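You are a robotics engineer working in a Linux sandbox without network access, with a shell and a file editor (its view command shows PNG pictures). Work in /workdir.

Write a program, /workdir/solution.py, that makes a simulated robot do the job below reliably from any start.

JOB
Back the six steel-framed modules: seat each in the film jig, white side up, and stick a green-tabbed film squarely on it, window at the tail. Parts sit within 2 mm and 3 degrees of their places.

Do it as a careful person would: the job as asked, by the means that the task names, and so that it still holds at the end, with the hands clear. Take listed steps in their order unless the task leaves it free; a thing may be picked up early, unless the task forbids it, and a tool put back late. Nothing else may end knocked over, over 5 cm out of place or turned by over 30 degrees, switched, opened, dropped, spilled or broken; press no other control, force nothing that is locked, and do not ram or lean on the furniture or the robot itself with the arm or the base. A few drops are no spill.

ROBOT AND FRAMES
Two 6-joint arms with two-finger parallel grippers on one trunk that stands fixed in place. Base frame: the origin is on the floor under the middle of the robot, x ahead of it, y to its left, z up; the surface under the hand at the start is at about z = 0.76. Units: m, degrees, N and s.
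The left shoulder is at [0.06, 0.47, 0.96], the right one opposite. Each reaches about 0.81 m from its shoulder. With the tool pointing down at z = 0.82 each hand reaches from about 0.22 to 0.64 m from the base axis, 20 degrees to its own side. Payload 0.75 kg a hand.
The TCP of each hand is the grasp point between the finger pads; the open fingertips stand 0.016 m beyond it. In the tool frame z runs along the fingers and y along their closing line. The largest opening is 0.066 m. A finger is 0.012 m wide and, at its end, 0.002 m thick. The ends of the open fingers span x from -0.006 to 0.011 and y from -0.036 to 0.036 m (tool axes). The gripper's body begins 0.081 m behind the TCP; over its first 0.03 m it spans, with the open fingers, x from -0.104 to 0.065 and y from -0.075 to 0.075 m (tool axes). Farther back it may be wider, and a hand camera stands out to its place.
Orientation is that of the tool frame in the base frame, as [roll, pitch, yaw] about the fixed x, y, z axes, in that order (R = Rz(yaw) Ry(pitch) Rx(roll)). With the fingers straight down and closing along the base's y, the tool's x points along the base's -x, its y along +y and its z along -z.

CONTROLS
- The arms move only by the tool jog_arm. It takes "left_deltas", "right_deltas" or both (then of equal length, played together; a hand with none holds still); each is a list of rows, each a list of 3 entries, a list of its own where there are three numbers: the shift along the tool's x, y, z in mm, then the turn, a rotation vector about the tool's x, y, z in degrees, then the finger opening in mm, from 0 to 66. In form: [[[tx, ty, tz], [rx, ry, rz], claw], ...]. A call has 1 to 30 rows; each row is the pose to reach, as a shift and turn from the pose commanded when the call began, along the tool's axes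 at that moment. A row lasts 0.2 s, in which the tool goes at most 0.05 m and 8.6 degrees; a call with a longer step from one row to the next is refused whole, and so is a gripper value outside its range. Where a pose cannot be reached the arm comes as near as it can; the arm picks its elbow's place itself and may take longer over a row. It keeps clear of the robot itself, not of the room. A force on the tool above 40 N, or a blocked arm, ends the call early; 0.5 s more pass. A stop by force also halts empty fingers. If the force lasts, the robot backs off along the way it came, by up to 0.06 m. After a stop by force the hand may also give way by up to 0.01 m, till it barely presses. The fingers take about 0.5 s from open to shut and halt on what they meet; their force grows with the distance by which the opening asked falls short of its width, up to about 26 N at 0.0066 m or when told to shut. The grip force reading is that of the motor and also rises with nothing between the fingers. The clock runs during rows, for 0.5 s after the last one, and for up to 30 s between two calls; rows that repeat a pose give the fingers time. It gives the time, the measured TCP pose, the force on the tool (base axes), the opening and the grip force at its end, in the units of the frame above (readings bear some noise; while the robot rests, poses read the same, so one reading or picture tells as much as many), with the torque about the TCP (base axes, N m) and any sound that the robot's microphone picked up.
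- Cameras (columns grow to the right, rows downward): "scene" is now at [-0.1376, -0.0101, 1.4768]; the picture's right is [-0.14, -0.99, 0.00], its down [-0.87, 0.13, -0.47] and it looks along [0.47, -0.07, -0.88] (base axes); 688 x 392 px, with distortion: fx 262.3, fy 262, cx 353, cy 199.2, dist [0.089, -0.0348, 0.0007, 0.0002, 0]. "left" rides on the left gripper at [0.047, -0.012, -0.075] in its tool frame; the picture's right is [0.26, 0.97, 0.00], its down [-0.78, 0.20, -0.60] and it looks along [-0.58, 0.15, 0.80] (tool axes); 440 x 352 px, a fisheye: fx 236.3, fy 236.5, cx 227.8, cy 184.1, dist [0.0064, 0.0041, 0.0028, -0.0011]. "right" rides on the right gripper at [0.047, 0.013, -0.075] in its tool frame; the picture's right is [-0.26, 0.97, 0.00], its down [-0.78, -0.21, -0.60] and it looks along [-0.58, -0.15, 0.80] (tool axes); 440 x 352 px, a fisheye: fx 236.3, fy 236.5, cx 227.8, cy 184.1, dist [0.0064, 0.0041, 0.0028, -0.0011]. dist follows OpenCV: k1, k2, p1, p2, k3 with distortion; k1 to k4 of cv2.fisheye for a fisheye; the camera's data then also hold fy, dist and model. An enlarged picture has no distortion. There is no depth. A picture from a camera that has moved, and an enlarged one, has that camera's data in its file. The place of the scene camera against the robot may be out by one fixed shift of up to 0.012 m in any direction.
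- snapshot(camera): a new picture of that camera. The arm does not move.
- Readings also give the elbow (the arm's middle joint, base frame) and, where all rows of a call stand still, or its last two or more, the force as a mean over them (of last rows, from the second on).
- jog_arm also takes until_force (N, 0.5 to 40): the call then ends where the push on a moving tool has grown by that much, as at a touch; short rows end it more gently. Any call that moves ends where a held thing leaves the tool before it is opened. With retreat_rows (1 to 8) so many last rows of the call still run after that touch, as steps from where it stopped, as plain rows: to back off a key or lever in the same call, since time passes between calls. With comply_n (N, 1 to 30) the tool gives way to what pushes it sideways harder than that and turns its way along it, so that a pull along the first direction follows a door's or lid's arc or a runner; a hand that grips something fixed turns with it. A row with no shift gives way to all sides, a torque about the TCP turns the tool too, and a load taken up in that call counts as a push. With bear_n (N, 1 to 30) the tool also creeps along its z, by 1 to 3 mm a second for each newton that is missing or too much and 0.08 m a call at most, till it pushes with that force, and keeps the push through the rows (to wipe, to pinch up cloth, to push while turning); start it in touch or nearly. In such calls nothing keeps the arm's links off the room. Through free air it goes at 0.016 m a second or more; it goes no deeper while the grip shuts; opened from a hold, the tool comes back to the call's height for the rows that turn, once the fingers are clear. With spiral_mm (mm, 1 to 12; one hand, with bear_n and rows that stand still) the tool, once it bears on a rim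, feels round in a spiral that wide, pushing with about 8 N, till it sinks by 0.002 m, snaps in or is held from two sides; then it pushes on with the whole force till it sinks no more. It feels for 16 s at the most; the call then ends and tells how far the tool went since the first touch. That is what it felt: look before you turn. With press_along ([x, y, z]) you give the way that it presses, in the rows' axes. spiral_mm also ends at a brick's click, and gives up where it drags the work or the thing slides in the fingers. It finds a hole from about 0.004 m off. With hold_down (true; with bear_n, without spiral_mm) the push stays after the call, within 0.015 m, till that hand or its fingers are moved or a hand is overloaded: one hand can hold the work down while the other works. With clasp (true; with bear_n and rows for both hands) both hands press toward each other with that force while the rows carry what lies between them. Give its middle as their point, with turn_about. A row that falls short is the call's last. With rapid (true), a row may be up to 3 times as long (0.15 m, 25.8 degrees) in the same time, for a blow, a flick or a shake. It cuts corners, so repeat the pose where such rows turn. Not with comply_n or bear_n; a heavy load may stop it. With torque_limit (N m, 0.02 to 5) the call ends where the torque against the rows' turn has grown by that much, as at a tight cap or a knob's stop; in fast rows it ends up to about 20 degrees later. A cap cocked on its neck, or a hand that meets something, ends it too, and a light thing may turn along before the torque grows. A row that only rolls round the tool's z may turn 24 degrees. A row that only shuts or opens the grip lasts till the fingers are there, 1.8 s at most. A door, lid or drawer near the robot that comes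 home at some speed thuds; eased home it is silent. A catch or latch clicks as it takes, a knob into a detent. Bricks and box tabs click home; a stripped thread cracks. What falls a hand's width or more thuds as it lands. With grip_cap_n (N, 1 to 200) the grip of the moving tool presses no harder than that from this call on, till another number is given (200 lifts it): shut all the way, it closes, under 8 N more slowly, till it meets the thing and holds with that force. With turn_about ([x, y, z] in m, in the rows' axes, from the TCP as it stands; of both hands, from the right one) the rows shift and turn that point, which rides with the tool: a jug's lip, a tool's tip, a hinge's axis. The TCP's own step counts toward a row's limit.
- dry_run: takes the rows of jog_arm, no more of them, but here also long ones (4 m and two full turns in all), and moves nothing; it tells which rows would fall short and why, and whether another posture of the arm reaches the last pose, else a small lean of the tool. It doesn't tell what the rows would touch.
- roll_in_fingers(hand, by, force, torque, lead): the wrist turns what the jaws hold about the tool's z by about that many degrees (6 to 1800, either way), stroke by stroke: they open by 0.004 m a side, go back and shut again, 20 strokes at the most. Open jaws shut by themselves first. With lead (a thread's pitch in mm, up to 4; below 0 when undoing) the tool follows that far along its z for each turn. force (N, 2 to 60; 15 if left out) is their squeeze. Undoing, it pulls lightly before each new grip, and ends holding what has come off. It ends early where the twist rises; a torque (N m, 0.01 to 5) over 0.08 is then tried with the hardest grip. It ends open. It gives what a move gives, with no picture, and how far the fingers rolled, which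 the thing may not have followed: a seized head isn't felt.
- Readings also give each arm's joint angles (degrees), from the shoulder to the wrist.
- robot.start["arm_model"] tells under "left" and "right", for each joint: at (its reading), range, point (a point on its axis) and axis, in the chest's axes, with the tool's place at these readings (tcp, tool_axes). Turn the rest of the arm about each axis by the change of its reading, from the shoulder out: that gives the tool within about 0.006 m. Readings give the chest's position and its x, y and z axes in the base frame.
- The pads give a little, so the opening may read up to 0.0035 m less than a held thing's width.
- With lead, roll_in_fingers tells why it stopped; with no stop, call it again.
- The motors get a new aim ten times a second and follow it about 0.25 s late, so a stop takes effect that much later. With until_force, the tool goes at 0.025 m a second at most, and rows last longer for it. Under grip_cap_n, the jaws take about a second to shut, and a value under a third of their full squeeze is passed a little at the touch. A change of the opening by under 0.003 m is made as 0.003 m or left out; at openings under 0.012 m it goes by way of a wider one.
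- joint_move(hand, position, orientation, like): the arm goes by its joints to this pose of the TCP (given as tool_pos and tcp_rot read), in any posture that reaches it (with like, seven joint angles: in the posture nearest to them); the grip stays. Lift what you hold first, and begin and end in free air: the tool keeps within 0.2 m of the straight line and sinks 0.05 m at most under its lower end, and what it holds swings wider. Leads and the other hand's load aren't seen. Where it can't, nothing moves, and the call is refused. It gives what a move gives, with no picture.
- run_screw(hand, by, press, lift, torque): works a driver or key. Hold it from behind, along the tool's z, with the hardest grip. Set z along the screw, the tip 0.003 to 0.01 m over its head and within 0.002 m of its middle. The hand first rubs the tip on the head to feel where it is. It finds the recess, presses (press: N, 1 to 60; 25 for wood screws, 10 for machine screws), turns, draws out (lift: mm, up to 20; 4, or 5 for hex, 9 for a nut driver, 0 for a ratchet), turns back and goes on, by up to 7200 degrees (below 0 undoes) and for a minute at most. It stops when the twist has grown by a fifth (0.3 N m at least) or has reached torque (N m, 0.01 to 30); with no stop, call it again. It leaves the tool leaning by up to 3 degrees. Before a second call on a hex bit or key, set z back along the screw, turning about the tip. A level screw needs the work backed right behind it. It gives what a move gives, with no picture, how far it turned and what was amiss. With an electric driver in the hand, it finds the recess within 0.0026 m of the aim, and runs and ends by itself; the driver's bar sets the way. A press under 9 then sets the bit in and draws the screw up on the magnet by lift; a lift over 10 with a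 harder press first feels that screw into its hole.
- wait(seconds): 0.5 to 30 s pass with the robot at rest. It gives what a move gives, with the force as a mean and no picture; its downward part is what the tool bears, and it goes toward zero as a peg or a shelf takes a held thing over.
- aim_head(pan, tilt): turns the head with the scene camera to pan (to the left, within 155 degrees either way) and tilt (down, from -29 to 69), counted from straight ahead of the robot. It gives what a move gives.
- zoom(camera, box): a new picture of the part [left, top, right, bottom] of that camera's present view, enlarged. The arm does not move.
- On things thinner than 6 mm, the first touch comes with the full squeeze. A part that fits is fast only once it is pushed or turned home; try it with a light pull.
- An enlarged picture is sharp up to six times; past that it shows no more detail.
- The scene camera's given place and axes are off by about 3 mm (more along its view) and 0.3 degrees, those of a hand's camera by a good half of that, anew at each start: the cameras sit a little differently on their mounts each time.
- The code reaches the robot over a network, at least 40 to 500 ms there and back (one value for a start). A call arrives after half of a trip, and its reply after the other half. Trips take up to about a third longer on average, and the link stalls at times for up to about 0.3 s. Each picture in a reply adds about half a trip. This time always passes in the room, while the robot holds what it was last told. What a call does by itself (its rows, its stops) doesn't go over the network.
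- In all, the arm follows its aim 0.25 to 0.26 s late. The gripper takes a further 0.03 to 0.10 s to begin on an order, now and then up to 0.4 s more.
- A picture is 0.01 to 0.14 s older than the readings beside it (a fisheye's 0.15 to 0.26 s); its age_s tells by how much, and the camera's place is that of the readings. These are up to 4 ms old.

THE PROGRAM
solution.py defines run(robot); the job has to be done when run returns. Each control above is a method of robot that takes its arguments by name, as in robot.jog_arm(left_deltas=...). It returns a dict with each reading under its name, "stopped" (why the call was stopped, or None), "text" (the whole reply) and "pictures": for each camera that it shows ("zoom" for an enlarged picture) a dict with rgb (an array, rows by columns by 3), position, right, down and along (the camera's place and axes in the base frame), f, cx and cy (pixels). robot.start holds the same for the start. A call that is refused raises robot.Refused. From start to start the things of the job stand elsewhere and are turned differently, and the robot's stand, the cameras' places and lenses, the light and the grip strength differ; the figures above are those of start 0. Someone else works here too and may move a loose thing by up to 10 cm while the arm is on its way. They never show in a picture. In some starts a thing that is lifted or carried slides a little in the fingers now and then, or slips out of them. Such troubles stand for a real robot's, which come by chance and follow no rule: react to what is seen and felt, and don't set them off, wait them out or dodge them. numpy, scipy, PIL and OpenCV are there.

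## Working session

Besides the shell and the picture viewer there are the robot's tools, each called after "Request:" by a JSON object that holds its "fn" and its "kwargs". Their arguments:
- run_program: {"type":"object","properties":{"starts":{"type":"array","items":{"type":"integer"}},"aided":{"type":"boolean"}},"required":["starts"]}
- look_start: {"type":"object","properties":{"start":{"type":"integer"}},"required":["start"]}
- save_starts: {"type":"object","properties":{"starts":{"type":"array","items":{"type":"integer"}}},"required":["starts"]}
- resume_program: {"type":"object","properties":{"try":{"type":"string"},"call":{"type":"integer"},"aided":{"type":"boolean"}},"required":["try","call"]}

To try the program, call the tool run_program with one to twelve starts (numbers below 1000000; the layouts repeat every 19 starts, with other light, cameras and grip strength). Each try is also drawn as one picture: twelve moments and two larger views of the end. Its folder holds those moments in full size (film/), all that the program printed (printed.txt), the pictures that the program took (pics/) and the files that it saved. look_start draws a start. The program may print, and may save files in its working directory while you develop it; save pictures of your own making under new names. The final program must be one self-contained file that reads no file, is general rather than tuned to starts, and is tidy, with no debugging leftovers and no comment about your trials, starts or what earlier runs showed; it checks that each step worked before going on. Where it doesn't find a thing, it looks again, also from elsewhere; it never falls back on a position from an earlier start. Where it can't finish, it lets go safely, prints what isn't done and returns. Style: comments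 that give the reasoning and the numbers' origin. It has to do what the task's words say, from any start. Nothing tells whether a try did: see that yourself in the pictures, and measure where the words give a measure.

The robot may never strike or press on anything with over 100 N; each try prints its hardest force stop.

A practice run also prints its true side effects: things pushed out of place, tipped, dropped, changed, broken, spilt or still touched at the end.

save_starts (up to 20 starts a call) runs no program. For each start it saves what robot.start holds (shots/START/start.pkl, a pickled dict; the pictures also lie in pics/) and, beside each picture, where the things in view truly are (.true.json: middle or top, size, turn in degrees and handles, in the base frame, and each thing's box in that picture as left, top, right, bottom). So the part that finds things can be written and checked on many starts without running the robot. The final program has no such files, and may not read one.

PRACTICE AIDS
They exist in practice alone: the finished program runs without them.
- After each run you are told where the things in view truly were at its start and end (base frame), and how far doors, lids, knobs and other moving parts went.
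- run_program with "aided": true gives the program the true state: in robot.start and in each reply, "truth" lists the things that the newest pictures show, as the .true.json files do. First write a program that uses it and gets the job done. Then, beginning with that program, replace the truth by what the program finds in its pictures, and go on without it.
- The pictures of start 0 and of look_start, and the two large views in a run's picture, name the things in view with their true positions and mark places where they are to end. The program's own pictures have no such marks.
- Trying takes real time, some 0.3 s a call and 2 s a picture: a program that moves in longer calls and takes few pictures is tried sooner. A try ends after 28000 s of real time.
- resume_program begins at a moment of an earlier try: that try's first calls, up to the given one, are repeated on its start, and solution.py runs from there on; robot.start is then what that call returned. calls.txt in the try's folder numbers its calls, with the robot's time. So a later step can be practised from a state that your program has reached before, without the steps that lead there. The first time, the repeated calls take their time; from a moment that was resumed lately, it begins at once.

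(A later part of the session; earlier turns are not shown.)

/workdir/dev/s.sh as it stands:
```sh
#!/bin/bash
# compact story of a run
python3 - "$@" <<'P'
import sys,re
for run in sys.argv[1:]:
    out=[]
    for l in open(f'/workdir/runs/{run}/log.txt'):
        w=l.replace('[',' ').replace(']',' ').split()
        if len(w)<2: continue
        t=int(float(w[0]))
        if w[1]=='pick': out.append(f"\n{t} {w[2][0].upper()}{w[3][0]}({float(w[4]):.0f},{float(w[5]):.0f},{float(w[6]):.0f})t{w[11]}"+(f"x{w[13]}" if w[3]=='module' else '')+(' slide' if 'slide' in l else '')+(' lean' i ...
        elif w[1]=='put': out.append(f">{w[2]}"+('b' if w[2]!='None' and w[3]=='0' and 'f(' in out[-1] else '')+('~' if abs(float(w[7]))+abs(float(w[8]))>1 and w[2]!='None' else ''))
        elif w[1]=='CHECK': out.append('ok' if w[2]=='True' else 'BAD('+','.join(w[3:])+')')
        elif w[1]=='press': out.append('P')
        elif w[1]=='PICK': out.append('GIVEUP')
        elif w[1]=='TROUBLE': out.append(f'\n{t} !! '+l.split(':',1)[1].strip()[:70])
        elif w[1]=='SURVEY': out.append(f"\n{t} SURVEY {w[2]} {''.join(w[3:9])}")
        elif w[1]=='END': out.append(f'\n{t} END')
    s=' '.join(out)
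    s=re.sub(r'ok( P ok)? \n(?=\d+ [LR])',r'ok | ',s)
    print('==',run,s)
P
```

Request:
{"fn": "run_program", "kwargs": {"starts": [48,57,52,53,55,56,45,49,50,54]}}

```text
start 48: the program ran to its end; ended at 1223 s after 1072 calls; force stops 0; side effects: none; picture: runs/030_start48/film.png
truly, at the start (base frame, m): steel-framed module middle [0.402, 0.363, 0.779], turned -1.0 degrees; green-tabbed film middle [0.376, -0.182, 0.783], turned -84.0 degrees; steel-framed module middle [0.405, 0.279, 0.779], turned 0.0 degrees; green-tabbed film middle [0.424, -0.272, 0.784], turned 0.0 degrees; steel-framed module middle [0.409, 0.196, 0.779], turned 5.0 degrees; green-tabbed film middle [0.366, -0.356, 0.783], turned 171.0 degrees; steel-framed module middle [0.508, 0.379, 0.779], turned -177.0 degrees; green-tabbed film middle [0.506, -0.17, 0.784], turned 161.0 degrees; steel-framed module middle [0.511, 0.296, 0.779], turned 179.0 degrees; green-tabbed film middle [0.54, -0.255, 0.784], turned -3.0 degrees; steel-framed module middle [0.514, 0.212, 0.779], turned -178.0 degrees; green-tabbed film middle [0.477, -0.389, 0.78], turned -45.0 degrees; module holder middle [0.458, 0.287, 0.768], turned -88.0 degrees; gel pick-up stick middle [0.632, 0.155, 0.822], turned 90.0 degrees; fresh backing film middle [0.611, 0.235, 0.761], turned 88.0 degrees; tweezer leaf middle [0.632, 0.022, 0.767], turned to 5.0 degrees (shut 5.0, open 0.0)
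truly, at the end (base frame, m): steel-framed module middle [0.418, 0.082, 0.784], turned 0.0 degrees; green-tabbed film middle [0.376, -0.182, 0.783], turned -84.0 degrees; steel-framed module middle [0.418, -0.006, 0.784], turned 0.0 degrees; green-tabbed film middle [0.514, 0.088, 0.795], turned 1.0 degrees; steel-framed module middle [0.524, -0.094, 0.784], turned 0.0 degrees; green-tabbed film middle [0.407, 0.089, 0.795], turned 0.0 degrees; steel-framed module middle [0.42, -0.002, 0.789], turned -1.0 degrees; green-tabbed film middle [0.407, -0.087, 0.795], turned 0.0 degrees; steel-framed module middle [0.418, -0.094, 0.784], turned 0.0 degrees; green-tabbed film middle [0.515, -0.087, 0.795], turned 0.0 degrees; steel-framed module middle [0.524, 0.082, 0.784], turned 1.0 degrees; green-tabbed film middle [0.41, 0.001, 0.8], turned 0.0 degrees; module holder middle [0.458, 0.287, 0.768], turned -88.0 degrees; spent liner middle [0.5, 0.591, 0.761], its own corners [[0.576, 0.474, 0.762], [0.592, 0.695, 0.763], [0.424, 0.708, 0.76], [0.408, 0.486, 0.765]], 100% lying open; spent liner middle [0.509, 0.579, 0.761], its own corners [[0.508, 0.44, 0.763], [0.644, 0.615, 0.762], [0.51, 0.717, 0.77], [0.375, 0.542, 0.76]], 100% lying open; spent liner middle [0.525, 0.565, 0.76], its own corners [[0.563, 0.431, 0.76], [0.643, 0.639, 0.761], [0.486, 0.699, 0.761], [0.407, 0.492, 0.76]], 100% lying open
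truly, parts that move: tweezer leaf turns from 5 (shut) to 0 (open) degrees: 5 at the start, 5 to 5 on the way, 5 at the end
the module in nest 4 does not seem to be seated; looking again
the film in nest 6 does not seem to be seated; looking again
the film in nest 4 does not seem to be seated; looking again
the film in nest 5 does not seem to be seated; looking again
the film in nest 5 does not seem to be seated; looking again
the film in nest 2 does not seem to be seated; looking again
Not done: nest 2 has no module, nest 5 has no module

start 57: the program ran to its end; ended at 1594 s after 1259 calls; force stops 0; side effects: none; picture: runs/030_start57/film.png
truly, at the start (base frame, m): steel-framed module middle [0.344, 0.325, 0.779], turned -1.0 degrees; green-tabbed film middle [0.361, -0.214, 0.783], turned -136.0 degrees; steel-framed module middle [0.347, 0.241, 0.779], turned 0.0 degrees; green-tabbed film middle [0.374, -0.322, 0.784], turned 0.0 degrees; steel-framed module middle [0.351, 0.158, 0.779], turned 5.0 degrees; green-tabbed film middle [0.318, -0.408, 0.784], turned -146.0 degrees; steel-framed module middle [0.45, 0.342, 0.779], turned -177.0 degrees; green-tabbed film middle [0.462, -0.259, 0.784], turned 0.0 degrees; steel-framed module middle [0.453, 0.258, 0.779], turned 179.0 degrees; green-tabbed film middle [0.519, -0.352, 0.784], turned 118.0 degrees; steel-framed module middle [0.457, 0.174, 0.779], turned -178.0 degrees; green-tabbed film middle [0.463, -0.463, 0.777], turned -65.0 degrees; module holder middle [0.4, 0.25, 0.768], turned -88.0 degrees; gel pick-up stick middle [0.582, 0.105, 0.822], turned 90.0 degrees; fresh backing film middle [0.561, 0.185, 0.761], turned 88.0 degrees; tweezer leaf middle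 [0.582, -0.028, 0.767], turned to 5.0 degrees (shut 5.0, open 0.0)
truly, at the end (base frame, m): steel-framed module middle [0.368, -0.144, 0.784], turned 0.0 degrees; green-tabbed film middle [0.357, -0.05, 0.795], turned 0.0 degrees; steel-framed module middle [0.474, -0.144, 0.784], turned 0.0 degrees; green-tabbed film middle [0.465, -0.051, 0.795], turned 1.0 degrees; steel-framed module middle [0.474, -0.056, 0.784], turned 1.0 degrees; green-tabbed film middle [0.357, -0.138, 0.798], turned 0.0 degrees; steel-framed module middle [0.368, -0.144, 0.787], turned 0.0 degrees; green-tabbed film middle [0.464, 0.037, 0.795], turned 0.0 degrees; steel-framed module middle [0.368, -0.056, 0.784], turned 0.0 degrees; green-tabbed film middle [0.519, -0.352, 0.784], turned 118.0 degrees; steel-framed module middle [0.474, 0.032, 0.784], turned 0.0 degrees; green-tabbed film middle [0.464, -0.138, 0.795], turned -1.0 degrees; spent liner middle [0.45, 0.541, 0.761], its own corners [[0.526, 0.424, 0.762], [0.542, 0.645, 0.763], [0.374, 0.657, 0.76], [0.358, 0.436, 0.765]], 100% lying open; spent liner middle [0.459, 0.529, 0.761], its own corners [[0.458, 0.389, 0.763], [0.594, 0.565, 0.762], [0.461, 0.667, 0.77], [0.325, 0.492, 0.76]], 100% lying open; spent liner middle [0.475, 0.515, 0.76], its own corners [[0.514, 0.381, 0.76], [0.593, 0.588, 0.761], [0.436, 0.649, 0.761], [0.357, 0.441, 0.76]], 100% lying open; module holder middle [0.4, 0.25, 0.768], turned -88.0 degrees
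truly, parts that move: tweezer leaf turns from 5 (shut) to 0 (open) degrees: 5 at the start, 5 to 5 on the way, 5 at the end
the film in nest 3 does not seem to be seated; looking again
a module is not where it was seen; looking again
the film in nest 1 does not seem to be seated; looking again
the module in nest 1 does not seem to be seated; looking again
the module in nest 1 does not seem to be seated; looking again
the film in nest 1 does not seem to be seated; looking again
the film in nest 1 does not seem to be seated; looking again
the film in nest 1 does not seem to be seated; looking again
the film in nest 1 does not seem to be seated; looking again
Not done: nest 3 has no module

start 52: the program ran to its end; ended at 904 s after 684 calls; force stops 0; side effects: none; picture: runs/030_start52/film.png
truly, at the start (base frame, m): steel-framed module middle [0.293, 0.357, 0.779], turned -3.0 degrees; green-tabbed film middle [0.28, -0.184, 0.784], turned 120.0 degrees; steel-framed module middle [0.293, 0.274, 0.779], turned -2.0 degrees; green-tabbed film middle [0.324, -0.272, 0.784], turned 0.0 degrees; steel-framed module middle [0.293, 0.19, 0.779], turned 2.0 degrees; green-tabbed film middle [0.282, -0.371, 0.784], turned 75.0 degrees; steel-framed module middle [0.399, 0.37, 0.779], turned -179.0 degrees; green-tabbed film middle [0.412, -0.209, 0.784], turned 0.0 degrees; steel-framed module middle [0.4, 0.287, 0.779], turned 177.0 degrees; green-tabbed film middle [0.412, -0.272, 0.784], turned 0.0 degrees; steel-framed module middle [0.399, 0.202, 0.779], turned 179.0 degrees; green-tabbed film middle [0.467, -0.384, 0.783], turned -29.0 degrees; module holder middle [0.346, 0.28, 0.768], turned -90.0 degrees; gel pick-up stick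 middle [0.532, 0.155, 0.822], turned 90.0 degrees; fresh backing film middle [0.511, 0.235, 0.761], turned 88.0 degrees; fresh backing film middle [0.514, 0.307, 0.761], turned 88.0 degrees
truly, at the end (base frame, m): steel-framed module middle [0.318, 0.082, 0.784], turned 0.0 degrees; green-tabbed film middle [0.309, 0.001, 0.795], turned 0.0 degrees; steel-framed module middle [0.318, -0.006, 0.784], turned 0.0 degrees; green-tabbed film middle [0.309, -0.088, 0.795], turned 0.0 degrees; steel-framed module middle [0.318, -0.094, 0.784], turned 0.0 degrees; green-tabbed film middle [0.309, 0.088, 0.795], turned 0.0 degrees; steel-framed module middle [0.424, -0.006, 0.784], turned 0.0 degrees; green-tabbed film middle [0.415, -0.001, 0.795], turned 0.0 degrees; steel-framed module middle [0.424, -0.094, 0.784], turned 0.0 degrees; green-tabbed film middle [0.415, 0.088, 0.795], turned 0.0 degrees; steel-framed module middle [0.424, 0.082, 0.784], turned 0.0 degrees; green-tabbed film middle [0.414, -0.088, 0.795], turned 0.0 degrees; spent liner middle [0.409, 0.579, 0.761], its own corners [[0.408, 0.439, 0.763], [0.544, 0.615, 0.762], [0.411, 0.717, 0.77], [0.275, 0.542, 0.76]], 100% lying open; module holder middle [0.346, 0.28, 0.768], turned -90.0 degrees; spent liner middle [0.425, 0.565, 0.76], its own corners [[0.464, 0.431, 0.76], [0.543, 0.638, 0.761], [0.386, 0.699, 0.761], [0.307, 0.491, 0.76]], 100% lying open; spent liner middle [0.4, 0.591, 0.761], its own corners [[0.476, 0.474, 0.762], [0.492, 0.695, 0.763], [0.324, 0.707, 0.76], [0.308, 0.486, 0.765]], 100% lying open
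truly, parts that move: tweezer leaf turns from 5 (shut) to 0 (open) degrees: 5 at the start, 5 to 5 on the way, 5 at the end
All six modules are seated and backed.

start 53: the program ran to its end; ended at 1241 s after 804 calls; force stops 0; side effects: none; picture: runs/030_start53/film.png
truly, at the start (base frame, m): steel-framed module middle [0.401, 0.366, 0.779], turned -3.0 degrees; green-tabbed film middle [0.424, -0.209, 0.784], turned 0.0 degrees; steel-framed module middle [0.403, 0.283, 0.779], turned -1.0 degrees; green-tabbed film middle [0.424, -0.272, 0.784], turned 0.0 degrees; steel-framed module middle [0.404, 0.199, 0.779], turned 3.0 degrees; green-tabbed film middle [0.361, -0.417, 0.769], turned -70.0 degrees; steel-framed module middle [0.508, 0.38, 0.779], turned -179.0 degrees; green-tabbed film middle [0.512, -0.209, 0.784], turned 0.0 degrees; steel-framed module middle [0.509, 0.297, 0.779], turned 177.0 degrees; green-tabbed film middle [0.512, -0.272, 0.784], turned 0.0 degrees; steel-framed module middle [0.51, 0.213, 0.779], turned -180.0 degrees; green-tabbed film middle [0.565, -0.377, 0.783], turned 44.0 degrees; module holder middle [0.456, 0.29, 0.768], turned -89.0 degrees; gel pick-up stick middle [0.632, 0.155, 0.822], turned 90.0 degrees; fresh backing film middle [0.611, 0.235, 0.761], turned 88.0 degrees; picker stand middle [0.632, 0.155, 0.777], turned 90.0 degrees
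truly, at the end (base frame, m): steel-framed module middle [0.418, 0.082, 0.784], turned 0.0 degrees; green-tabbed film middle [0.408, 0.001, 0.795], turned 0.0 degrees; steel-framed module middle [0.525, -0.094, 0.784], turned 1.0 degrees; green-tabbed film middle [0.409, 0.089, 0.795], turned 0.0 degrees; steel-framed module middle [0.524, -0.006, 0.784], turned 1.0 degrees; green-tabbed film middle [0.408, -0.088, 0.795], turned 0.0 degrees; steel-framed module middle [0.418, -0.094, 0.784], turned 0.0 degrees; green-tabbed film middle [0.514, 0.089, 0.795], turned 0.0 degrees; steel-framed module middle [0.418, -0.006, 0.784], turned 0.0 degrees; green-tabbed film middle [0.513, 0.0, 0.795], turned 0.0 degrees; steel-framed module middle [0.524, 0.082, 0.784], turned 0.0 degrees; green-tabbed film middle [0.514, -0.088, 0.795], turned 1.0 degrees; module holder middle [0.456, 0.29, 0.768], turned -89.0 degrees; spent liner middle [0.5, 0.591, 0.761], its own corners [[0.576, 0.474, 0.762], [0.592, 0.695, 0.763], [0.424, 0.707, 0.76], [0.408, 0.486, 0.765]], 100% lying open; spent liner middle [0.509, 0.579, 0.761], its own corners [[0.508, 0.439, 0.763], [0.644, 0.615, 0.762], [0.511, 0.717, 0.77], [0.375, 0.542, 0.76]], 100% lying open; spent liner middle [0.525, 0.565, 0.76], its own corners [[0.564, 0.431, 0.76], [0.643, 0.638, 0.761], [0.486, 0.699, 0.761], [0.407, 0.491, 0.76]], 100% lying open
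truly, parts that move: tweezer leaf turns from 5 (shut) to 0 (open) degrees: 5 at the start, 5 to 5 on the way, 5 at the end
stopped in row 7 (left hand): the held thing left the tool; the commanded pose is now the measured one; looking again
the module in nest 6 does not seem to be seated; looking again
the film in nest 5 does not seem to be seated; looking again
All six modules are seated and backed.

start 55: the program ran to its end; ended at 1022 s after 748 calls; force stops 0; side effects: none; picture: runs/030_start55/film.png
truly, at the start (base frame, m): steel-framed module middle [0.356, 0.368, 0.779], turned -1.0 degrees; green-tabbed film middle [0.325, -0.179, 0.784], turned -107.0 degrees; steel-framed module middle [0.359, 0.285, 0.779], turned 0.0 degrees; green-tabbed film middle [0.374, -0.272, 0.784], turned 0.0 degrees; steel-framed module middle [0.363, 0.202, 0.779], turned 5.0 degrees; green-tabbed film middle [0.33, -0.378, 0.783], turned -42.0 degrees; steel-framed module middle [0.461, 0.385, 0.779], turned -177.0 degrees; green-tabbed film middle [0.432, -0.19, 0.784], turned -168.0 degrees; steel-framed module middle [0.465, 0.302, 0.779], turned 179.0 degrees; green-tabbed film middle [0.462, -0.272, 0.784], turned 0.0 degrees; steel-framed module middle [0.468, 0.218, 0.779], turned -178.0 degrees; green-tabbed film middle [0.487, -0.359, 0.784], turned -65.0 degrees; module holder middle [0.412, 0.293, 0.768], turned -88.0 degrees; gel pick-up stick middle [0.582, 0.155, 0.822], turned 90.0 degrees; fresh backing film middle [0.561, 0.235, 0.761], turned 88.0 degrees; picker stand middle [0.582, 0.155, 0.777], turned 90.0 degrees
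truly, at the end (base frame, m): steel-framed module middle [0.368, 0.082, 0.784], turned 0.0 degrees; green-tabbed film middle [0.359, 0.001, 0.795], turned 0.0 degrees; steel-framed module middle [0.368, -0.006, 0.784], turned 0.0 degrees; green-tabbed film middle [0.464, 0.088, 0.795], turned 0.0 degrees; steel-framed module middle [0.474, -0.006, 0.784], turned 0.0 degrees; green-tabbed film middle [0.358, -0.088, 0.795], turned 0.0 degrees; steel-framed module middle [0.474, 0.082, 0.784], turned 0.0 degrees; green-tabbed film middle [0.359, 0.088, 0.795], turned 0.0 degrees; steel-framed module middle [0.474, -0.094, 0.784], turned 0.0 degrees; green-tabbed film middle [0.465, 0.001, 0.795], turned 0.0 degrees; steel-framed module middle [0.368, -0.094, 0.784], turned 0.0 degrees; green-tabbed film middle [0.463, -0.089, 0.795], turned 0.0 degrees; module holder middle [0.412, 0.293, 0.768], turned -88.0 degrees; spent liner middle [0.459, 0.579, 0.761], its own corners [[0.458, 0.439, 0.763], [0.594, 0.615, 0.762], [0.461, 0.717, 0.77], [0.325, 0.542, 0.76]], 100% lying open; spent liner middle [0.45, 0.591, 0.761], its own corners [[0.526, 0.474, 0.762], [0.542, 0.695, 0.763], [0.374, 0.707, 0.76], [0.358, 0.486, 0.765]], 100% lying open; spent liner middle [0.475, 0.565, 0.76], its own corners [[0.514, 0.431, 0.76], [0.593, 0.638, 0.761], [0.436, 0.699, 0.761], [0.357, 0.491, 0.76]], 100% lying open
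truly, parts that move: tweezer leaf turns from 5 (shut) to 0 (open) degrees: 5 at the start, 5 to 5 on the way, 5 at the end
the module in nest 2 does not seem to be seated; looking again
the film in nest 4 does not seem to be seated; looking again
the film in nest 1 does not seem to be seated; looking again
All six modules are seated and backed.

start 56: the program ran to its end; ended at 870 s after 636 calls; force stops 0; side effects: none; picture: runs/030_start56/film.png
truly, at the start (base frame, m): steel-framed module middle [0.352, 0.42, 0.779], turned -1.0 degrees; green-tabbed film middle [0.351, -0.108, 0.783], turned 102.0 degrees; steel-framed module middle [0.355, 0.336, 0.779], turned 0.0 degrees; green-tabbed film middle [0.374, -0.222, 0.784], turned 0.0 degrees; steel-framed module middle [0.358, 0.253, 0.779], turned 4.0 degrees; green-tabbed film middle [0.339, -0.33, 0.784], turned 4.0 degrees; steel-framed module middle [0.458, 0.436, 0.779], turned -178.0 degrees; green-tabbed film middle [0.462, -0.159, 0.784], turned 0.0 degrees; steel-framed module middle [0.461, 0.353, 0.779], turned 179.0 degrees; green-tabbed film middle [0.462, -0.222, 0.784], turned 0.0 degrees; steel-framed module middle [0.464, 0.268, 0.779], turned -179.0 degrees; green-tabbed film middle [0.487, -0.317, 0.784], turned 92.0 degrees; module holder middle [0.408, 0.344, 0.768], turned -88.0 degrees; gel pick-up stick middle [0.582, 0.205, 0.822], turned 90.0 degrees; tweezer leaf middle [0.582, 0.072, 0.767], turned to 5.0 degrees (shut 5.0, open 0.0); fresh backing film middle [0.561, 0.285, 0.761], turned 88.0 degrees
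truly, at the end (base frame, m): steel-framed module middle [0.368, 0.132, 0.784], turned 0.0 degrees; green-tabbed film middle [0.359, 0.137, 0.795], turned 0.0 degrees; steel-framed module middle [0.368, 0.044, 0.784], turned 0.0 degrees; green-tabbed film middle [0.357, 0.049, 0.795], turned 0.0 degrees; steel-framed module middle [0.474, -0.044, 0.784], turned 0.0 degrees; green-tabbed film middle [0.358, -0.037, 0.795], turned 0.0 degrees; steel-framed module middle [0.368, -0.044, 0.784], turned 0.0 degrees; green-tabbed film middle [0.464, 0.137, 0.795], turned 0.0 degrees; steel-framed module middle [0.474, 0.044, 0.784], turned 0.0 degrees; green-tabbed film middle [0.464, 0.049, 0.795], turned 0.0 degrees; steel-framed module middle [0.474, 0.132, 0.784], turned 0.0 degrees; green-tabbed film middle [0.465, -0.038, 0.795], turned 0.0 degrees; module holder middle [0.408, 0.344, 0.768], turned -88.0 degrees; spent liner middle [0.459, 0.629, 0.761], its own corners [[0.458, 0.489, 0.763], [0.594, 0.665, 0.762], [0.461, 0.767, 0.77], [0.325, 0.592, 0.76]], 100% lying open; spent liner middle [0.475, 0.615, 0.76], its own corners [[0.514, 0.481, 0.76], [0.593, 0.688, 0.761], [0.436, 0.749, 0.761], [0.357, 0.541, 0.76]], 100% lying open; spent liner middle [0.45, 0.641, 0.761], its own corners [[0.526, 0.524, 0.762], [0.542, 0.745, 0.763], [0.374, 0.757, 0.76], [0.358, 0.536, 0.765]], 100% lying open
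truly, parts that move: tweezer leaf turns from 5 (shut) to 0 (open) degrees: 5 at the start, 5 to 5 on the way, 5 at the end
the way is out of the left hand's reach; looking again
the module in nest 4 does not seem to be seated; looking again
the module in nest 5 does not seem to be seated; looking again
the film in nest 3 does not seem to be seated; looking again
the module in nest 1 does not seem to be seated; looking again
the film in nest 6 does not seem to be seated; looking again
the film in nest 1 does not seem to be seated; looking again
All six modules are seated and backed.

start 45: the program ran to its end; ended at 1050 s after 736 calls; force stops 0; side effects: none; picture: runs/030_start45/film.png
truly, at the start (base frame, m): steel-framed module middle [0.447, 0.462, 0.779], turned -5.0 degrees; green-tabbed film middle [0.431, -0.052, 0.783], turned 9.0 degrees; steel-framed module middle [0.445, 0.379, 0.779], turned -4.0 degrees; green-tabbed film middle [0.474, -0.172, 0.784], turned 0.0 degrees; steel-framed module middle [0.443, 0.295, 0.779], turned 1.0 degrees; green-tabbed film middle [0.469, -0.264, 0.784], turned 92.0 degrees; steel-framed module middle [0.554, 0.471, 0.779], turned 179.0 degrees; green-tabbed film middle [0.62, -0.053, 0.783], turned 48.0 degrees; steel-framed module middle [0.552, 0.388, 0.779], turned 175.0 degrees; green-tabbed film middle [0.562, -0.172, 0.784], turned 0.0 degrees; steel-framed module middle [0.549, 0.304, 0.779], turned 178.0 degrees; green-tabbed film middle [0.562, -0.235, 0.784], turned 0.0 degrees; module holder middle [0.498, 0.383, 0.768], turned -92.0 degrees; gel pick-up stick middle [0.682, 0.255, 0.822], turned 90.0 degrees
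truly, at the end (base frame, m): steel-framed module middle [0.574, 0.006, 0.784], turned 0.0 degrees; green-tabbed film middle [0.563, 0.189, 0.795], turned 0.0 degrees; steel-framed module middle [0.468, 0.094, 0.784], turned 0.0 degrees; green-tabbed film middle [0.565, 0.101, 0.795], turned 0.0 degrees; steel-framed module middle [0.468, 0.182, 0.784], turned 0.0 degrees; green-tabbed film middle [0.565, 0.012, 0.795], turned 0.0 degrees; steel-framed module middle [0.469, 0.006, 0.784], turned 1.0 degrees; green-tabbed film middle [0.459, 0.188, 0.795], turned 0.0 degrees; steel-framed module middle [0.574, 0.094, 0.784], turned 0.0 degrees; green-tabbed film middle [0.459, 0.099, 0.795], turned 0.0 degrees; steel-framed module middle [0.574, 0.182, 0.784], turned 0.0 degrees; green-tabbed film middle [0.459, 0.012, 0.795], turned 1.0 degrees; module holder middle [0.498, 0.383, 0.768], turned -92.0 degrees; spent liner middle [0.559, 0.679, 0.761], its own corners [[0.558, 0.54, 0.763], [0.694, 0.715, 0.762], [0.56, 0.817, 0.77], [0.425, 0.642, 0.76]], 100% lying open; spent liner middle [0.55, 0.691, 0.761], its own corners [[0.626, 0.574, 0.762], [0.642, 0.795, 0.763], [0.474, 0.808, 0.76], [0.458, 0.586, 0.765]], 100% lying open; spent liner middle [0.575, 0.665, 0.76], its own corners [[0.613, 0.532, 0.76], [0.693, 0.739, 0.761], [0.536, 0.799, 0.761], [0.457, 0.592, 0.76]], 100% lying open
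truly, parts that move: tweezer leaf turns from 5 (shut) to 0 (open) degrees: 5 at the start, 5 to 5 on the way, 5 at the end
the film is not in the fingers as it should be; looking again
All six modules are seated and backed.

start 49: the program ran to its end; ended at 743 s after 613 calls; force stops 0; side effects: none; picture: runs/030_start49/film.png
truly, at the start (base frame, m): steel-framed module middle [0.414, 0.469, 0.779], turned -3.0 degrees; green-tabbed film middle [0.424, -0.109, 0.784], turned 0.0 degrees; steel-framed module middle [0.415, 0.386, 0.779], turned -2.0 degrees; green-tabbed film middle [0.424, -0.172, 0.784], turned 0.0 degrees; steel-framed module middle [0.415, 0.302, 0.779], turned 2.0 degrees; green-tabbed film middle [0.394, -0.285, 0.784], turned 107.0 degrees; steel-framed module middle [0.521, 0.482, 0.779], turned -179.0 degrees; green-tabbed film middle [0.512, -0.109, 0.784], turned 0.0 degrees; steel-framed module middle [0.521, 0.399, 0.779], turned 177.0 degrees; green-tabbed film middle [0.512, -0.172, 0.784], turned 0.0 degrees; steel-framed module middle [0.521, 0.314, 0.779], turned 179.0 degrees; green-tabbed film middle [0.526, -0.253, 0.784], turned -28.0 degrees; module holder middle [0.468, 0.392, 0.768], turned -90.0 degrees; gel pick-up stick middle [0.632, 0.255, 0.822], turned 90.0 degrees; fresh backing film middle [0.611, 0.335, 0.761], turned 88.0 degrees; picker stand middle [0.632, 0.255, 0.777], turned 90.0 degrees
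truly, at the end (base frame, m): steel-framed module middle [0.418, 0.182, 0.784], turned 0.0 degrees; green-tabbed film middle [0.515, 0.188, 0.795], turned 0.0 degrees; steel-framed module middle [0.418, 0.094, 0.784], turned 0.0 degrees; green-tabbed film middle [0.408, 0.187, 0.795], turned 0.0 degrees; steel-framed module middle [0.524, 0.006, 0.784], turned 0.0 degrees; green-tabbed film middle [0.409, 0.1, 0.795], turned 0.0 degrees; steel-framed module middle [0.418, 0.006, 0.784], turned 0.0 degrees; green-tabbed film middle [0.515, 0.013, 0.795], turned 0.0 degrees; steel-framed module middle [0.524, 0.182, 0.784], turned 0.0 degrees; green-tabbed film middle [0.515, 0.099, 0.795], turned 0.0 degrees; steel-framed module middle [0.524, 0.094, 0.784], turned 0.0 degrees; green-tabbed film middle [0.408, 0.012, 0.795], turned 0.0 degrees; module holder middle [0.468, 0.392, 0.768], turned -90.0 degrees; fresh backing film middle [0.614, 0.407, 0.761], turned 88.0 degrees; spent liner middle [0.509, 0.679, 0.761], its own corners [[0.508, 0.54, 0.763], [0.644, 0.715, 0.762], [0.51, 0.817, 0.77], [0.375, 0.642, 0.76]], 100% lying open; fresh backing film middle [0.616, 0.479, 0.761], turned 88.0 degrees
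truly, parts that move: tweezer leaf turns from 5 (shut) to 0 (open) degrees: 5 at the start, 5 to 5 on the way, 5 at the end
the film in nest 6 does not seem to be seated; looking again
All six modules are seated and backed.

start 50: the program ran to its end; ended at 1027 s after 821 calls; force stops 0; side effects: none; picture: runs/030_start50/film.png
truly, at the start (base frame, m): steel-framed module middle [0.49, 0.387, 0.779], turned -4.0 degrees; green-tabbed film middle [0.481, -0.173, 0.783], turned 116.0 degrees; steel-framed module middle [0.489, 0.303, 0.779], turned -3.0 degrees; green-tabbed film middle [0.524, -0.272, 0.784], turned 0.0 degrees; steel-framed module middle [0.489, 0.22, 0.779], turned 2.0 degrees; green-tabbed film middle [0.476, -0.368, 0.784], turned 103.0 degrees; steel-framed module middle [0.596, 0.399, 0.779], turned -180.0 degrees; green-tabbed film middle [0.612, -0.209, 0.784], turned 0.0 degrees; steel-framed module middle [0.596, 0.315, 0.779], turned 176.0 degrees; green-tabbed film middle [0.612, -0.272, 0.784], turned 0.0 degrees; steel-framed module middle [0.595, 0.231, 0.779], turned 179.0 degrees; green-tabbed film middle [0.604, -0.404, 0.777], turned 165.0 degrees; module holder middle [0.543, 0.309, 0.768], turned -90.0 degrees
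truly, at the end (base frame, m): steel-framed module middle [0.518, 0.082, 0.784], turned 0.0 degrees; green-tabbed film middle [0.613, 0.089, 0.795], turned 0.0 degrees; steel-framed module middle [0.624, -0.006, 0.784], turned 0.0 degrees; green-tabbed film middle [0.508, 0.089, 0.795], turned 0.0 degrees; steel-framed module middle [0.624, 0.082, 0.784], turned 1.0 degrees; green-tabbed film middle [0.507, 0.0, 0.795], turned 0.0 degrees; steel-framed module middle [0.624, -0.094, 0.784], turned 0.0 degrees; green-tabbed film middle [0.614, -0.088, 0.795], turned 0.0 degrees; steel-framed module middle [0.518, -0.006, 0.784], turned 0.0 degrees; green-tabbed film middle [0.613, 0.001, 0.795], turned 0.0 degrees; steel-framed module middle [0.519, -0.094, 0.784], turned 1.0 degrees; green-tabbed film middle [0.509, -0.087, 0.795], turned 0.0 degrees; module holder middle [0.543, 0.309, 0.768], turned -90.0 degrees; spent liner middle [0.6, 0.591, 0.761], its own corners [[0.676, 0.474, 0.762], [0.692, 0.696, 0.763], [0.524, 0.708, 0.76], [0.508, 0.486, 0.765]], 100% lying open; spent liner middle [0.609, 0.579, 0.761], its own corners [[0.608, 0.44, 0.763], [0.744, 0.615, 0.762], [0.61, 0.717, 0.77], [0.475, 0.542, 0.76]], 100% lying open; spent liner middle [0.625, 0.565, 0.76], its own corners [[0.663, 0.432, 0.76], [0.743, 0.639, 0.761], [0.586, 0.699, 0.761], [0.507, 0.492, 0.76]], 100% lying open
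truly, parts that move: tweezer leaf turns from 5 (shut) to 0 (open) degrees: 5 at the start, 5 to 5 on the way, 5 at the end
the film in nest 4 does not seem to be seated; looking again
the film in nest 5 does not seem to be seated; looking again
the film in nest 2 does not seem to be seated; looking again
All six modules are seated and backed.

start 54: the program ran to its end; ended at 874 s after 756 calls; force stops 0; side effects: none; picture: runs/030_start54/film.png
truly, at the start (base frame, m): steel-framed module middle [0.408, 0.265, 0.779], turned -5.0 degrees; green-tabbed film middle [0.371, -0.269, 0.783], turned 57.0 degrees; steel-framed module middle [0.406, 0.181, 0.779], turned -4.0 degrees; green-tabbed film middle [0.424, -0.372, 0.784], turned 0.0 degrees; steel-framed module middle [0.404, 0.098, 0.779], turned 1.0 degrees; green-tabbed film middle [0.378, -0.457, 0.783], turned 149.0 degrees; steel-framed module middle [0.515, 0.275, 0.779], turned 179.0 degrees; green-tabbed film middle [0.539, -0.274, 0.784], turned -94.0 degrees; steel-framed module middle [0.513, 0.191, 0.779], turned 175.0 degrees; green-tabbed film middle [0.512, -0.372, 0.784], turned 0.0 degrees; steel-framed module middle [0.51, 0.107, 0.779], turned 178.0 degrees; green-tabbed film middle [0.529, -0.479, 0.784], turned 11.0 degrees; module holder middle [0.46, 0.186, 0.768], turned -92.0 degrees; gel pick-up stick middle [0.632, 0.055, 0.822], turned 90.0 degrees; fresh backing film middle [0.611, 0.135, 0.761], turned 88.0 degrees; picker stand middle [0.632, 0.055, 0.777], turned 90.0 degrees
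truly, at the end (base frame, m): steel-framed module middle [0.418, -0.194, 0.784], turned 0.0 degrees; green-tabbed film middle [0.409, -0.1, 0.795], turned 0.0 degrees; steel-framed module middle [0.418, -0.106, 0.784], turned 0.0 degrees; green-tabbed film middle [0.514, -0.013, 0.795], turned 0.0 degrees; steel-framed module middle [0.524, -0.018, 0.784], turned 0.0 degrees; green-tabbed film middle [0.409, -0.188, 0.795], turned 0.0 degrees; steel-framed module middle [0.524, -0.194, 0.784], turned 0.0 degrees; green-tabbed film middle [0.515, -0.188, 0.795], turned 0.0 degrees; steel-framed module middle [0.524, -0.106, 0.784], turned 0.0 degrees; green-tabbed film middle [0.514, -0.101, 0.795], turned 0.0 degrees; steel-framed module middle [0.418, -0.018, 0.784], turned 0.0 degrees; green-tabbed film middle [0.407, -0.013, 0.795], turned 0.0 degrees; spent liner middle [0.5, 0.491, 0.761], its own corners [[0.576, 0.374, 0.762], [0.592, 0.595, 0.763], [0.424, 0.607, 0.76], [0.408, 0.386, 0.765]], 100% lying open; spent liner middle [0.509, 0.479, 0.761], its own corners [[0.508, 0.339, 0.763], [0.644, 0.515, 0.762], [0.511, 0.617, 0.77], [0.375, 0.442, 0.76]], 100% lying open; spent liner middle [0.525, 0.465, 0.76], its own corners [[0.564, 0.331, 0.76], [0.643, 0.538, 0.761], [0.486, 0.599, 0.761], [0.407, 0.391, 0.76]], 100% lying open; module holder middle [0.46, 0.186, 0.768], turned -92.0 degrees
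truly, parts that move: tweezer leaf turns from 5 (shut) to 0 (open) degrees: 5 at the start, 5 to 5 on the way, 5 at the end
All six modules are seated and backed.
```

```bash
cd /workdir; dev/s.sh 030_start48 030_start57 | cut -c1-420
```

```text
== 030_start48 
3 SURVEY 12 (0,0,0,0,0,0) 
3 SURVEY 12 (0,0,0,0,0,0) 
54 Lm(531,200,778)t10x7 >5 ok | 97 Lm(402,194,782)t34x11 >4 ok | 131 Lm(529,285,777)t10x7 >1 ok | 189 Rm(412,-7,784)t20x8 >0 ok | 242 Lm(526,369,777)t20x8 >1 ok | 294 Rm(413,-7,786)t20x8 >3 BAD(-0.7,-0.1,0.1,2.8,0.,0.1) 
329 !! the module in nest 4 does not seem to be seated 
343 SURVEY 12 (1,0,0,1,1,1) 
343 Lm(400,278,781)t-0x5 >1 ok | 384 Lm(399,364,778)t10x2 >2 ok | 434 Rf(512,-177,774)t10 >0 ok | 496 Rf(429,-278,775)t45 >5 BAD(0.1,-0.5,1.6,-0.8,-0.8,-0.3) 
532 !! the film in nest 6 does not seem to be seated 
544 SURVEY 12 (2,1,1,1,1,2) P ok | 577 Rf(482,-393,772)t10 >3 BAD(2.,1.5,4.3,8.3,-1.2,0.5) 
638 !! the film in nest 4 does not seem to be seated 
649 SURVEY 12 (2,1,1,1,1,2) 
649 Rf(522,-93,788)t27 >4 BAD(2.,0.6,5.7,3.6,-0.4,0.2) 
707 !! the film in nest 5 does not seem to be seated 
719 SURVEY 11 (2,1,1,0,1,2) 
719 Rf(524,-6,788)t40 >None 
766 Rf(463,-260,792)t40 >4 BAD(-0.1,-2.7,7.,-3.3,-0.2,0.9) 
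820 !! the film in nest 5 does not seem to be seated 
831 SURVEY 11 (2,1,1,0,1,2) 
831 Rf(520,-9,788)t-20 >None 
878 Rf(460,-220,778)t10 >1 BAD(1.7,0.9,6.,3.8,0.,0.4) 
955 !! the film in nest 2 does not seem to be seated 
967 SURVEY 11 (2,0,1,0,1,2) 
967 Rm(518,-6,785)t34x11 >3 ok | 1011 Rf(546,-262,774)t-0 slide >3 ok | 1075 Rf(372,-363,774)t27 slide >2 ok P ok 
1166 SURVEY 11 (2,0,2,2,0,2) 
1222 END
== 030_start57 
3 SURVEY 12 (0,0,0,0,0,0) 
3 SURVEY 12 (0,0,0,0,0,0) 
56 Lm(345,160,782)t10x7 >2 ok | 116 Rm(363,35,786)t20x8 >4 ok | 176 Lm(474,166,778)t10x7 >5 ok | 224 Lm(343,244,781)t10x2 >2 ok | 293 Rm(363,35,785)t20x8 >3 ok | 355 Lm(471,250,779)t20x8 >1 ok | 398 Lm(341,329,779)t10x2 >2 ok | 459 Rf(467,-262,774)t27 >5 ok | 540 Rf(378,-325,774)t20 >4 ok | 596 Rf(462,-461,774)t10 >3 ok | 655 Rf(366,-218,774)t10 slide >1 ok | 720 Rm(364,35,785)t20x8 >0 ok | 783 Lm(467,333,780)t10x7 >
899 !! the film in nest 3 does not seem to be seated 
912 SURVEY 12 (1,2,0,2,2,2) 
912 Rf(364,32,787)t10 >None 
964 Lm(364,36,786)t10x7 
976 !! a module is not where it was seen 
991 SURVEY 11 (1,2,0,2,2,2) 
991 Rf(381,-268,775)t10 >0 BAD(1.2,-3.,4.1,0.5,-0.3,-0.) 
1066 !! the film in nest 1 does not seem to be seated 
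1076 SURVEY 11 (0,2,0,2,2,2) 
1076 Rf(364,-144,788)t10 >None 
1123 Rm(364,-140,787)t10x2 >0 BAD(0.4,0.2,3.9,1.,0.2,0.) 
1178 !! the module in nest 1 does not seem to be seated 
1188 SURVEY 11 (0,2,0,2,2,2) 
1188 Rm(364,-141,787)t10x7 >0 BAD(-0.4,-0.4,3.4,0.1,-0.1,0.) 
1240 !! the module in nest 1 does not seem to be seated 
1255 SURVEY 11 (1,2,0,2,2,2) 
1255 Rf(377,-268,774)t10 >0 BAD(-1.1,0.6,3.8,0.2,0.2,0.) 
1327 !! the film in nest 1 does not seem to be seated 
1337 SURVEY 11 (2,2,0,2,2,2) P BAD(-1.4,0.4,3.8,0.,0.4,0.) 
1361 !! the film in nest 1 does not seem to be seated 
1371 SURVEY 11 (1,2,0,2,2,2) 
1371 Rf(364,-141,784)t27 >None 
1421 Rf(377,-266,774)t27 >0 BAD(-1.2,0.5,3.9,0.2,0.1,0.2) 
1488 !! the film in nest 1 does not seem to be seated 
1498 SURVEY 11 (2,2,0,2,2,2) P BAD(-1.1,0.5,3.7,-0.1,0.9,0.1) 
1522 !! the film in nest 1 does not seem to be seated 
1532 SURVEY 11 (2,2,0,2,2,2) 
1593 END
```

```bash
cd /workdir; awk '$1>=294 && $1<=434' runs/030_start48/log.txt | grep -vE "line|travel" | cut -c1-190; echo; awk '$1>=720 && $1<=915' runs/030_start57/log.txt | grep -vE "line|travel" | cut -c1-190
```

```text
 294.6  pick right module [412.8  -6.8 785.5   0.3  -0.2   0.1] tilt 20 x 8  
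 305.2     sight module 0.72 1187 m0.87 off [-0.6  0.5 -2.5 -1.8  0.1  0.1] now [412.4  -6.3 783.7  -1.4  -0.1   0.2] tip moved [ 0.2 -0.1  0.7] o042
 307.4     sight module 0.67 1119 m0.87 off [ 0.1  0.1  0.2  0.3  0.  -0. ] now [412.5  -6.2 783.9  -1.1  -0.1   0.2] tip moved [0. 0. 0.] o043
 312.1       grip 45 53.7 29.4 F [ -7.3 -10.7   3.3]
 315.5     held 0.64 906 m0.64 w 53.7 29.3 slip [ 1.5 -0.5  3.4  0.9 -0.4 -0.3] o044
 315.5  put 3 0 [519.1 -94.6 785.    0.    0.    0. ]
 318.9     held 0.65 1148 m0.62 w 53.7 29.7 slip [-0.  -0.   0.  -0.  -0.1  0. ] 
 318.9     jig True 0.89 570 tip moved [-0.   1.4 -0. ] [-0.1  0.1 -0.1] o045
 321.0     held 0.71 940 m0.64 w 53.7 29.6 slip [ 0.   0.  -0.  -0.2  0.1  0. ] 
 321.0     jig True 0.93 865 tip moved [-0.  -0.2 -0.2] [-0. -0.  0.] o046
 325.3       grip 66.0 65.7 0.2 F [2.  2.3 1.7]
 329.4     jig True 0.94 1252 tip moved [-0.   0.1 -0.2] [-0.   0.  -0.1] o047
 329.4     sight module 0.63 1070 m0.85 off [-0.7 -0.1  0.1  2.8  0.   0.1] now [518.4 -94.7 785.1   2.8   0.    0.1] tip moved [0. 0. 0.] o048
 329.4   CHECK False [-0.7 -0.1  0.1  2.8  0.   0.1]
 329.4 TROUBLE <run_path>.Trouble: the module in nest 4 does not seem to be seated
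 343.2      lies module True 0.89 m0.85 [ 0.3 -0.3  0.   0.6 -0.2 -0. ]
 343.2      lies module True 0.78 m0.70 [ 0.6  0.  -0.   0.6  0.  -0.1]
 343.2      lies module True 0.68 m0.70 [-0.1  0.2 -0.   0.9  0.2 -0.1]
 343.2      lies module True 0.76 m0.69 [ 0.6 -0.4 -0.   0.6  0.2  0. ]
 343.2 SURVEY 12 (1, 0, 0, 1, 1, 1) spots [12, 48] cpu 3.2 jig [466.   -6.7 782.    0.    0.    0. ] tall [array([ 743., -433.,  845.]), array([ 748.7, -682. ,  845. ]), array([627.6, 147.4,
 343.2       film [ 381.6 -188.7  774.3    1.1   -0.1  -84.2]
 343.2       module [400.1 278.4 780.8   0.7   0.1   0.1]
 343.2       module [399.2 364.  777.6   1.    0.3  -1.1]
 343.2       film [ 512.1 -176.6  774.1   -0.3    0.1  160.9]
 343.2       film [ 545.5 -261.5  774.5    0.3    0.5   -3.1]
 343.2       film [ 481.1 -392.3  772.9    9.7   10.3  -45.4]
 343.2       film [ 371.9 -363.   773.8    0.1    0.9  171.1]
 343.2       film [ 429.1 -278.5  775.1    0.1    0.3    0. ]
 343.2  pick left module [400.1 278.4 780.8   0.7   0.1   0.1] tilt -0 x 5  
 358.7     sight module 0.83 1388 m0.96 off [ 0.7 -0.2  0.2 -0.8 -1.8  0.2] now [400.4 278.3 780.8  -0.1  -1.5   0.2] tip moved [-0.3  0.1 -0.2] o052
 360.9     sight module 0.77 1264 m0.95 off [ 0.   0.6 -0.1  0.   0.2  0. ] now [400.5 278.9 780.7  -0.1  -1.3   0.2] tip moved [0. 0. 0.] o053
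 365.6       grip 45 53.7 29.9 F [-5.4  2.4  3.7]
 369.1     held 0.67 945 m0.84 w 53.7 30.0 slip [ 1.  -0.3  0.4  1.2  0.6  0.1] 
 369.1  put 1 0 [413.   -6.7 785.    0.    0.    0. ]
 374.4     held 0.59 904 m0.62 w 53.7 29.8 slip [-0.1  0.1 -0.5 -0.3 -0.3 -0.1] 
 374.4     jig True 0.81 655 tip moved [-0.4 -0.3  0.3] [ 0.   0.1 -0. ] o054
 376.5     held 0.65 917 m0.88 w 53.7 29.8 slip [ 0.   0.1 -0.2 -0.6 -0.1  0. ] 
 376.5     jig True 0.83 778 tip moved [-0.2  0.1  0.3] [-0. -0. -0.] o055
 380.7       grip 66.0 65.7 0.0 F [-7.2  8.5  1.8]
 384.5     jig True 0.93 1170 tip moved [-0.2  0.2 -1. ] [ 0. -0.  0.] o056
 384.5     sight module 0.65 1056 m0.88 off [-0.8 -0.2 -0.3 -0.  -1.5 -0.1] now [412.2  -6.9 784.7  -0.   -1.5  -0. ] tip moved [0. 0. 0.] o057
 384.5   CHECK True [-0.8 -0.2 -0.3 -0.  -1.5 -0.1]
 384.5  pick left module [399.2 364.  777.6   1.    0.3  -1.1] tilt 10 x 2  
 397.0     sight module 0.96 1590 m0.96 off [-1.1 -1.6  3.5 -1.2 -1.1  0. ] now [398.5 363.  779.7  -0.   -0.7  -1.1] tip moved [ 0.5  0.6 -1.5] o058
 399.2     sight module 0.93 1456 m0.97 off [-0.3  0.1 -0.2  0.1  0.1 -0. ] now [398.2 363.1 779.5   0.1  -0.6  -1.1] tip moved [0. 0. 0.] o059
 405.2       grip 45 53.8 29.7 F [-6.2  0.6  2.2]
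 408.6     held 0.90 1258 m0.90 w 53.8 29.9 slip [ 0.2  0.1  0.3  0.1  0.  -0. ] 
 408.6  put 2 0 [412.9  81.3 785.    0.    0.    0. ]
 413.9     held 0.68 1137 m0.78 w 53.8 29.6 slip [ 0.  -0.1  0.1  0.8  0.  -0.1] 
 413.9     jig True 0.72 478 tip moved [ 0.2 -0.2  0. ] [-0.   1.1  0.2] o060
 415.9     held 0.74 1026 m0.82 w 53.8 30.1 slip [-0.1  0.1 -0.2 -0.3  0.   0.1] 
 415.9     jig True 0.74 773 tip moved [-0.1 -0.2  0.6] [-0.1  0.1 -0. ] o061
 420.4       grip 66.0 65.8 0.0 F [-2.8  1.4  2.6]
 424.2     jig True 0.85 1260 tip moved [-0.1  0.  -0.3] [ 0.  -0.3 -0.1] o062
 424.2     sight module 0.62 1004 m0.89 off [ 0.3 -0.3  0.5  0.9  0.1  0.2] now [413.2  81.  785.5   0.9   0.1   0.3] tip moved [0. 0. 0.] o063
 424.2   CHECK True [ 0.3 -0.3  0.5  0.9  0.1  0.2]

 720.7     jig True 0.92 1116 tip moved [ 0.1 -0.1  0. ] [-0.  0.  0.] o095
 720.7     sight film 0.79 860 m0.80 off [ 0.  -0.2 -0.3 -0.7  0.6 -0.2] now [362.  -53.  785.3  -0.1   1.2  -0.1] tip moved [0. 0. 0.] o096
 720.7   CHECK True [-0.8 -0.1  0.3 -0.1  1.2  0.1]
 720.7  pick right module [363.5  34.7 785.3   0.4   0.   -0.2] tilt 20 x 8  
 733.5     sight module 0.68 1153 m0.88 off [ 0.1 -0.9  0.2 -1.  -0.9  0.1] now [363.5  34.2 785.4  -0.5  -0.8  -0.1] tip moved [-0.   0.3 -0.1] o097
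 737.9     sight module 0.65 1081 m0.89 off [-0.1 -0.  -0.3  0.   0.2 -0. ] now [363.4  34.2 785.1  -0.5  -0.6  -0.1] tip moved [0. 0. 0.] o098
 744.8       grip 45 54.0 22.7 F [0.8 1.1 3.2]
 749.0     held 0.62 925 m0.74 w 54.0 23.0 slip [ 1.9 -0.2  0.4  0.5  0.2 -0.2] 
 749.0  put 0 0 [ 362.5 -140.9  785.     0.     0.    -0.2]
 753.5     held 0.64 1221 m0.71 w 54.0 23.3 slip [-0.  -0.1 -0.  -0.   0.   0. ] 
 753.5     jig True 0.86 388 tip moved [ 0.3  0.8 -0.1] [ 0.3 -0.2 -0.1] o099
 757.7     held 0.73 1062 m0.71 w 54.0 22.9 slip [ 0.  -0.   0.1  0.   0.   0. ] 
 757.7     jig True 0.94 788 tip moved [-0.2  0.1 -0.1] [-0.1  0.1  0. ] o100
 764.9       grip 66.0 65.9 0.0 F [-1.6 -3.7  3.8]
 769.3     jig True 0.91 1304 tip moved [0.4 0.1 0.1] [ 0.  -0.1  0. ] o101
 769.3     sight module 0.70 1178 m0.87 off [-0.5 -0.2  0.3 -0.5 -0.7 -0.1] now [ 362.1 -141.1  785.3   -0.5   -0.7   -0.3] tip moved [0. 0. 0.] o102
 769.3   CHECK True [-0.5 -0.2  0.3 -0.5 -0.7 -0.1]
 783.1  pick left module [ 466.7  333.2  779.8    0.1    0.  -177.3] tilt 10 x 7  
 788.3     sight module 0.92 1541 m0.96 off [ 0.1  0.4  0.6 -0.2 -0.1  0. ] now [ 466.7  333.   780.2   -0.1   -0.1 -177.3] tip moved [ 0.   0.1 -0.2] o103
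 791.0     sight module 0.92 1526 m0.97 off [ 0.3  0.3 -0.2  0.   0.   0.1] now [ 466.4  332.7  780.    -0.1   -0.1 -177.2] tip moved [0. 0. 0.] o104
 796.5       grip 45 53.7 24.0 F [-6.5  2.6  3.4]
 800.8     held 0.91 1319 m0.88 w 53.7 23.6 slip [-0.1 -0.1  1.1  0.1  0.1  0.2] 
 800.8  put 2 0 [363.1  35.1 785.    0.    0.   -0.2]
 813.0     held 0.63 1079 m0.69 w 53.7 23.3 slip [-1.2  0.1 -0.9  0.8 -1.3 -0.2] 
 813.0     jig True 0.88 538 tip moved [-0.  -0.6 -0.5] [-0.2 -0.  -0.1] o105
 818.7     held 0.79 1155 m0.84 w 53.7 23.8 slip [ 1.3 -0.   0.8 -0.7  1.3  0.2] 
 818.7     jig True 0.92 833 tip moved [-0.1 -0.1  0.2] [-0.   0.1 -0. ] o106
 824.1       grip 66.0 65.9 0.2 F [-2.7  3.9  1.4]
 828.8     jig True 0.86 1302 tip moved [-0.   0.1  0. ] [-0.   0.1 -0. ] o107
 828.8     sight module 0.68 1144 m0.89 off [-0.5  0.4  0.3 -0.1 -0.2 -0.1] now [362.7  35.5 785.3  -0.1  -0.2  -0.3] tip moved [0. 0. 0.] o108
 828.8   CHECK True [-0.5  0.4  0.3 -0.1 -0.2 -0.1]
 842.9  pick right film [ 322.6 -411.6  774.     0.3   -0.4 -146.2] tilt 20 x -35 slide [69.4 28.4] 
 851.5     sight film 0.83 860 m0.69 off [ 1.2 -1.5  1.4 -0.2  0.2  0. ] now [ 321.6 -411.3  774.9    0.2   -0.2 -146.1] tip moved [ 0.7 -0.2 -0.5] o109
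 854.2     sight film 0.79 709 m0.62 off [-0.1  0.   0.1  0.2  0.2  0. ] now [ 321.6 -411.2  774.9    0.4    0.1 -146.1] tip moved [0. 0. 0.] o110
 859.8       grip 0 0.0 23.9 F [-1.8 -0.9  4.5]
 871.8     held 0.96 765 m0.65 w 0.0 23.6 slip [-3.7  1.1 -0.6 -0.1  1.   1.1] o111
 871.8  put 2 1 [363.1  35.1 785.    0.    0.   -0.2]
 885.7     held 0.89 989 m0.60 w 0.0 23.2 slip [ 0.1  1.6 -6.  -1.6 -0.1 -0.6] o112
 885.7     jig True 0.89 645 tip moved [-0.6  0.5  0.4] [ 0.1 -0.2 -0. ] o113
 888.3     held 0.77 710 m0.61 w 0.0 23.2 slip [ 0.  -0.  -0.2  0.3 -0.4 -0. ] 
 888.3     jig True 0.86 964 tip moved [-0.4 -0.2 -0.2] [-0.1  0.2 -0.1] o114
 894.9       grip 16 15.9 0.1 F [-2.8 -5.2  2.1]
 899.5     jig True 0.86 1075 tip moved [ 0.3 -0.1 -0. ] [ 0.  -0.1  0. ] o115
 899.5     sight film 0.88 844 m0.79 off [ 0.3 -3.   1.8 -4.3 -0.3 -0.2] now [363.4  32.1 786.8  -4.3  -0.3  -0.4] tip moved [0. 0. 0.] o116
 899.5   CHECK False [ 0.3 -3.   1.8 -4.3 -0.3 -0.2]
 899.5 TROUBLE <run_path>.Trouble: the film in nest 3 does not seem to be seated
 912.6      lies module True 0.89 m0.90 [-0.1 -0.4  0.   0.9 -0.1 -0.1]
 912.6      lies film True 0.76 m0.94 [-0.3 -0.1 -0.   0.1  0.3  0.2]
 912.6      lies film False 0.83 m0.93 [ 1.9 -3.   0.1 -3.6 -0.1 -0.2]
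 912.6      lies module False 0.69 m0.54 [ 0.9  0.5 -0.  -3.1 -0.3  0. ]
 912.6      lies film True 0.84 m0.93 [ 1.1 -0.  -0.   0.3  0.1 -0.9]
 912.6      lies film True 0.82 m0.95 [ 1.7 -0.6  0.   0.1  0.1  0.8]
 912.6      lies film True 0.78 m0.94 [ 0.2 -0.7 -0.  -0.2  0.3  0. ]
 912.6 SURVEY 12 (1, 2, 0, 2, 2, 2) spots [12, 48] cpu 2.2 jig [415.8 -53.1 782.    0.    0.   -0.2] tall [array([ 689.8, -472.8,  845. ]), array([578.7, 100.5, 845. ])]
 912.6       module [363.6  35.9 785.6  -3.7  -0.8  -0.3]
 912.6       film [364.   32.2 786.8  -3.4   0.   -0.3]
 912.6       film [ 523.7 -355.7  774.6   -0.8   -0.3  117.9]
 912.6  pick right film [364.   32.2 786.8  -3.4   0.   -0.3] tilt 10 x -35  
```

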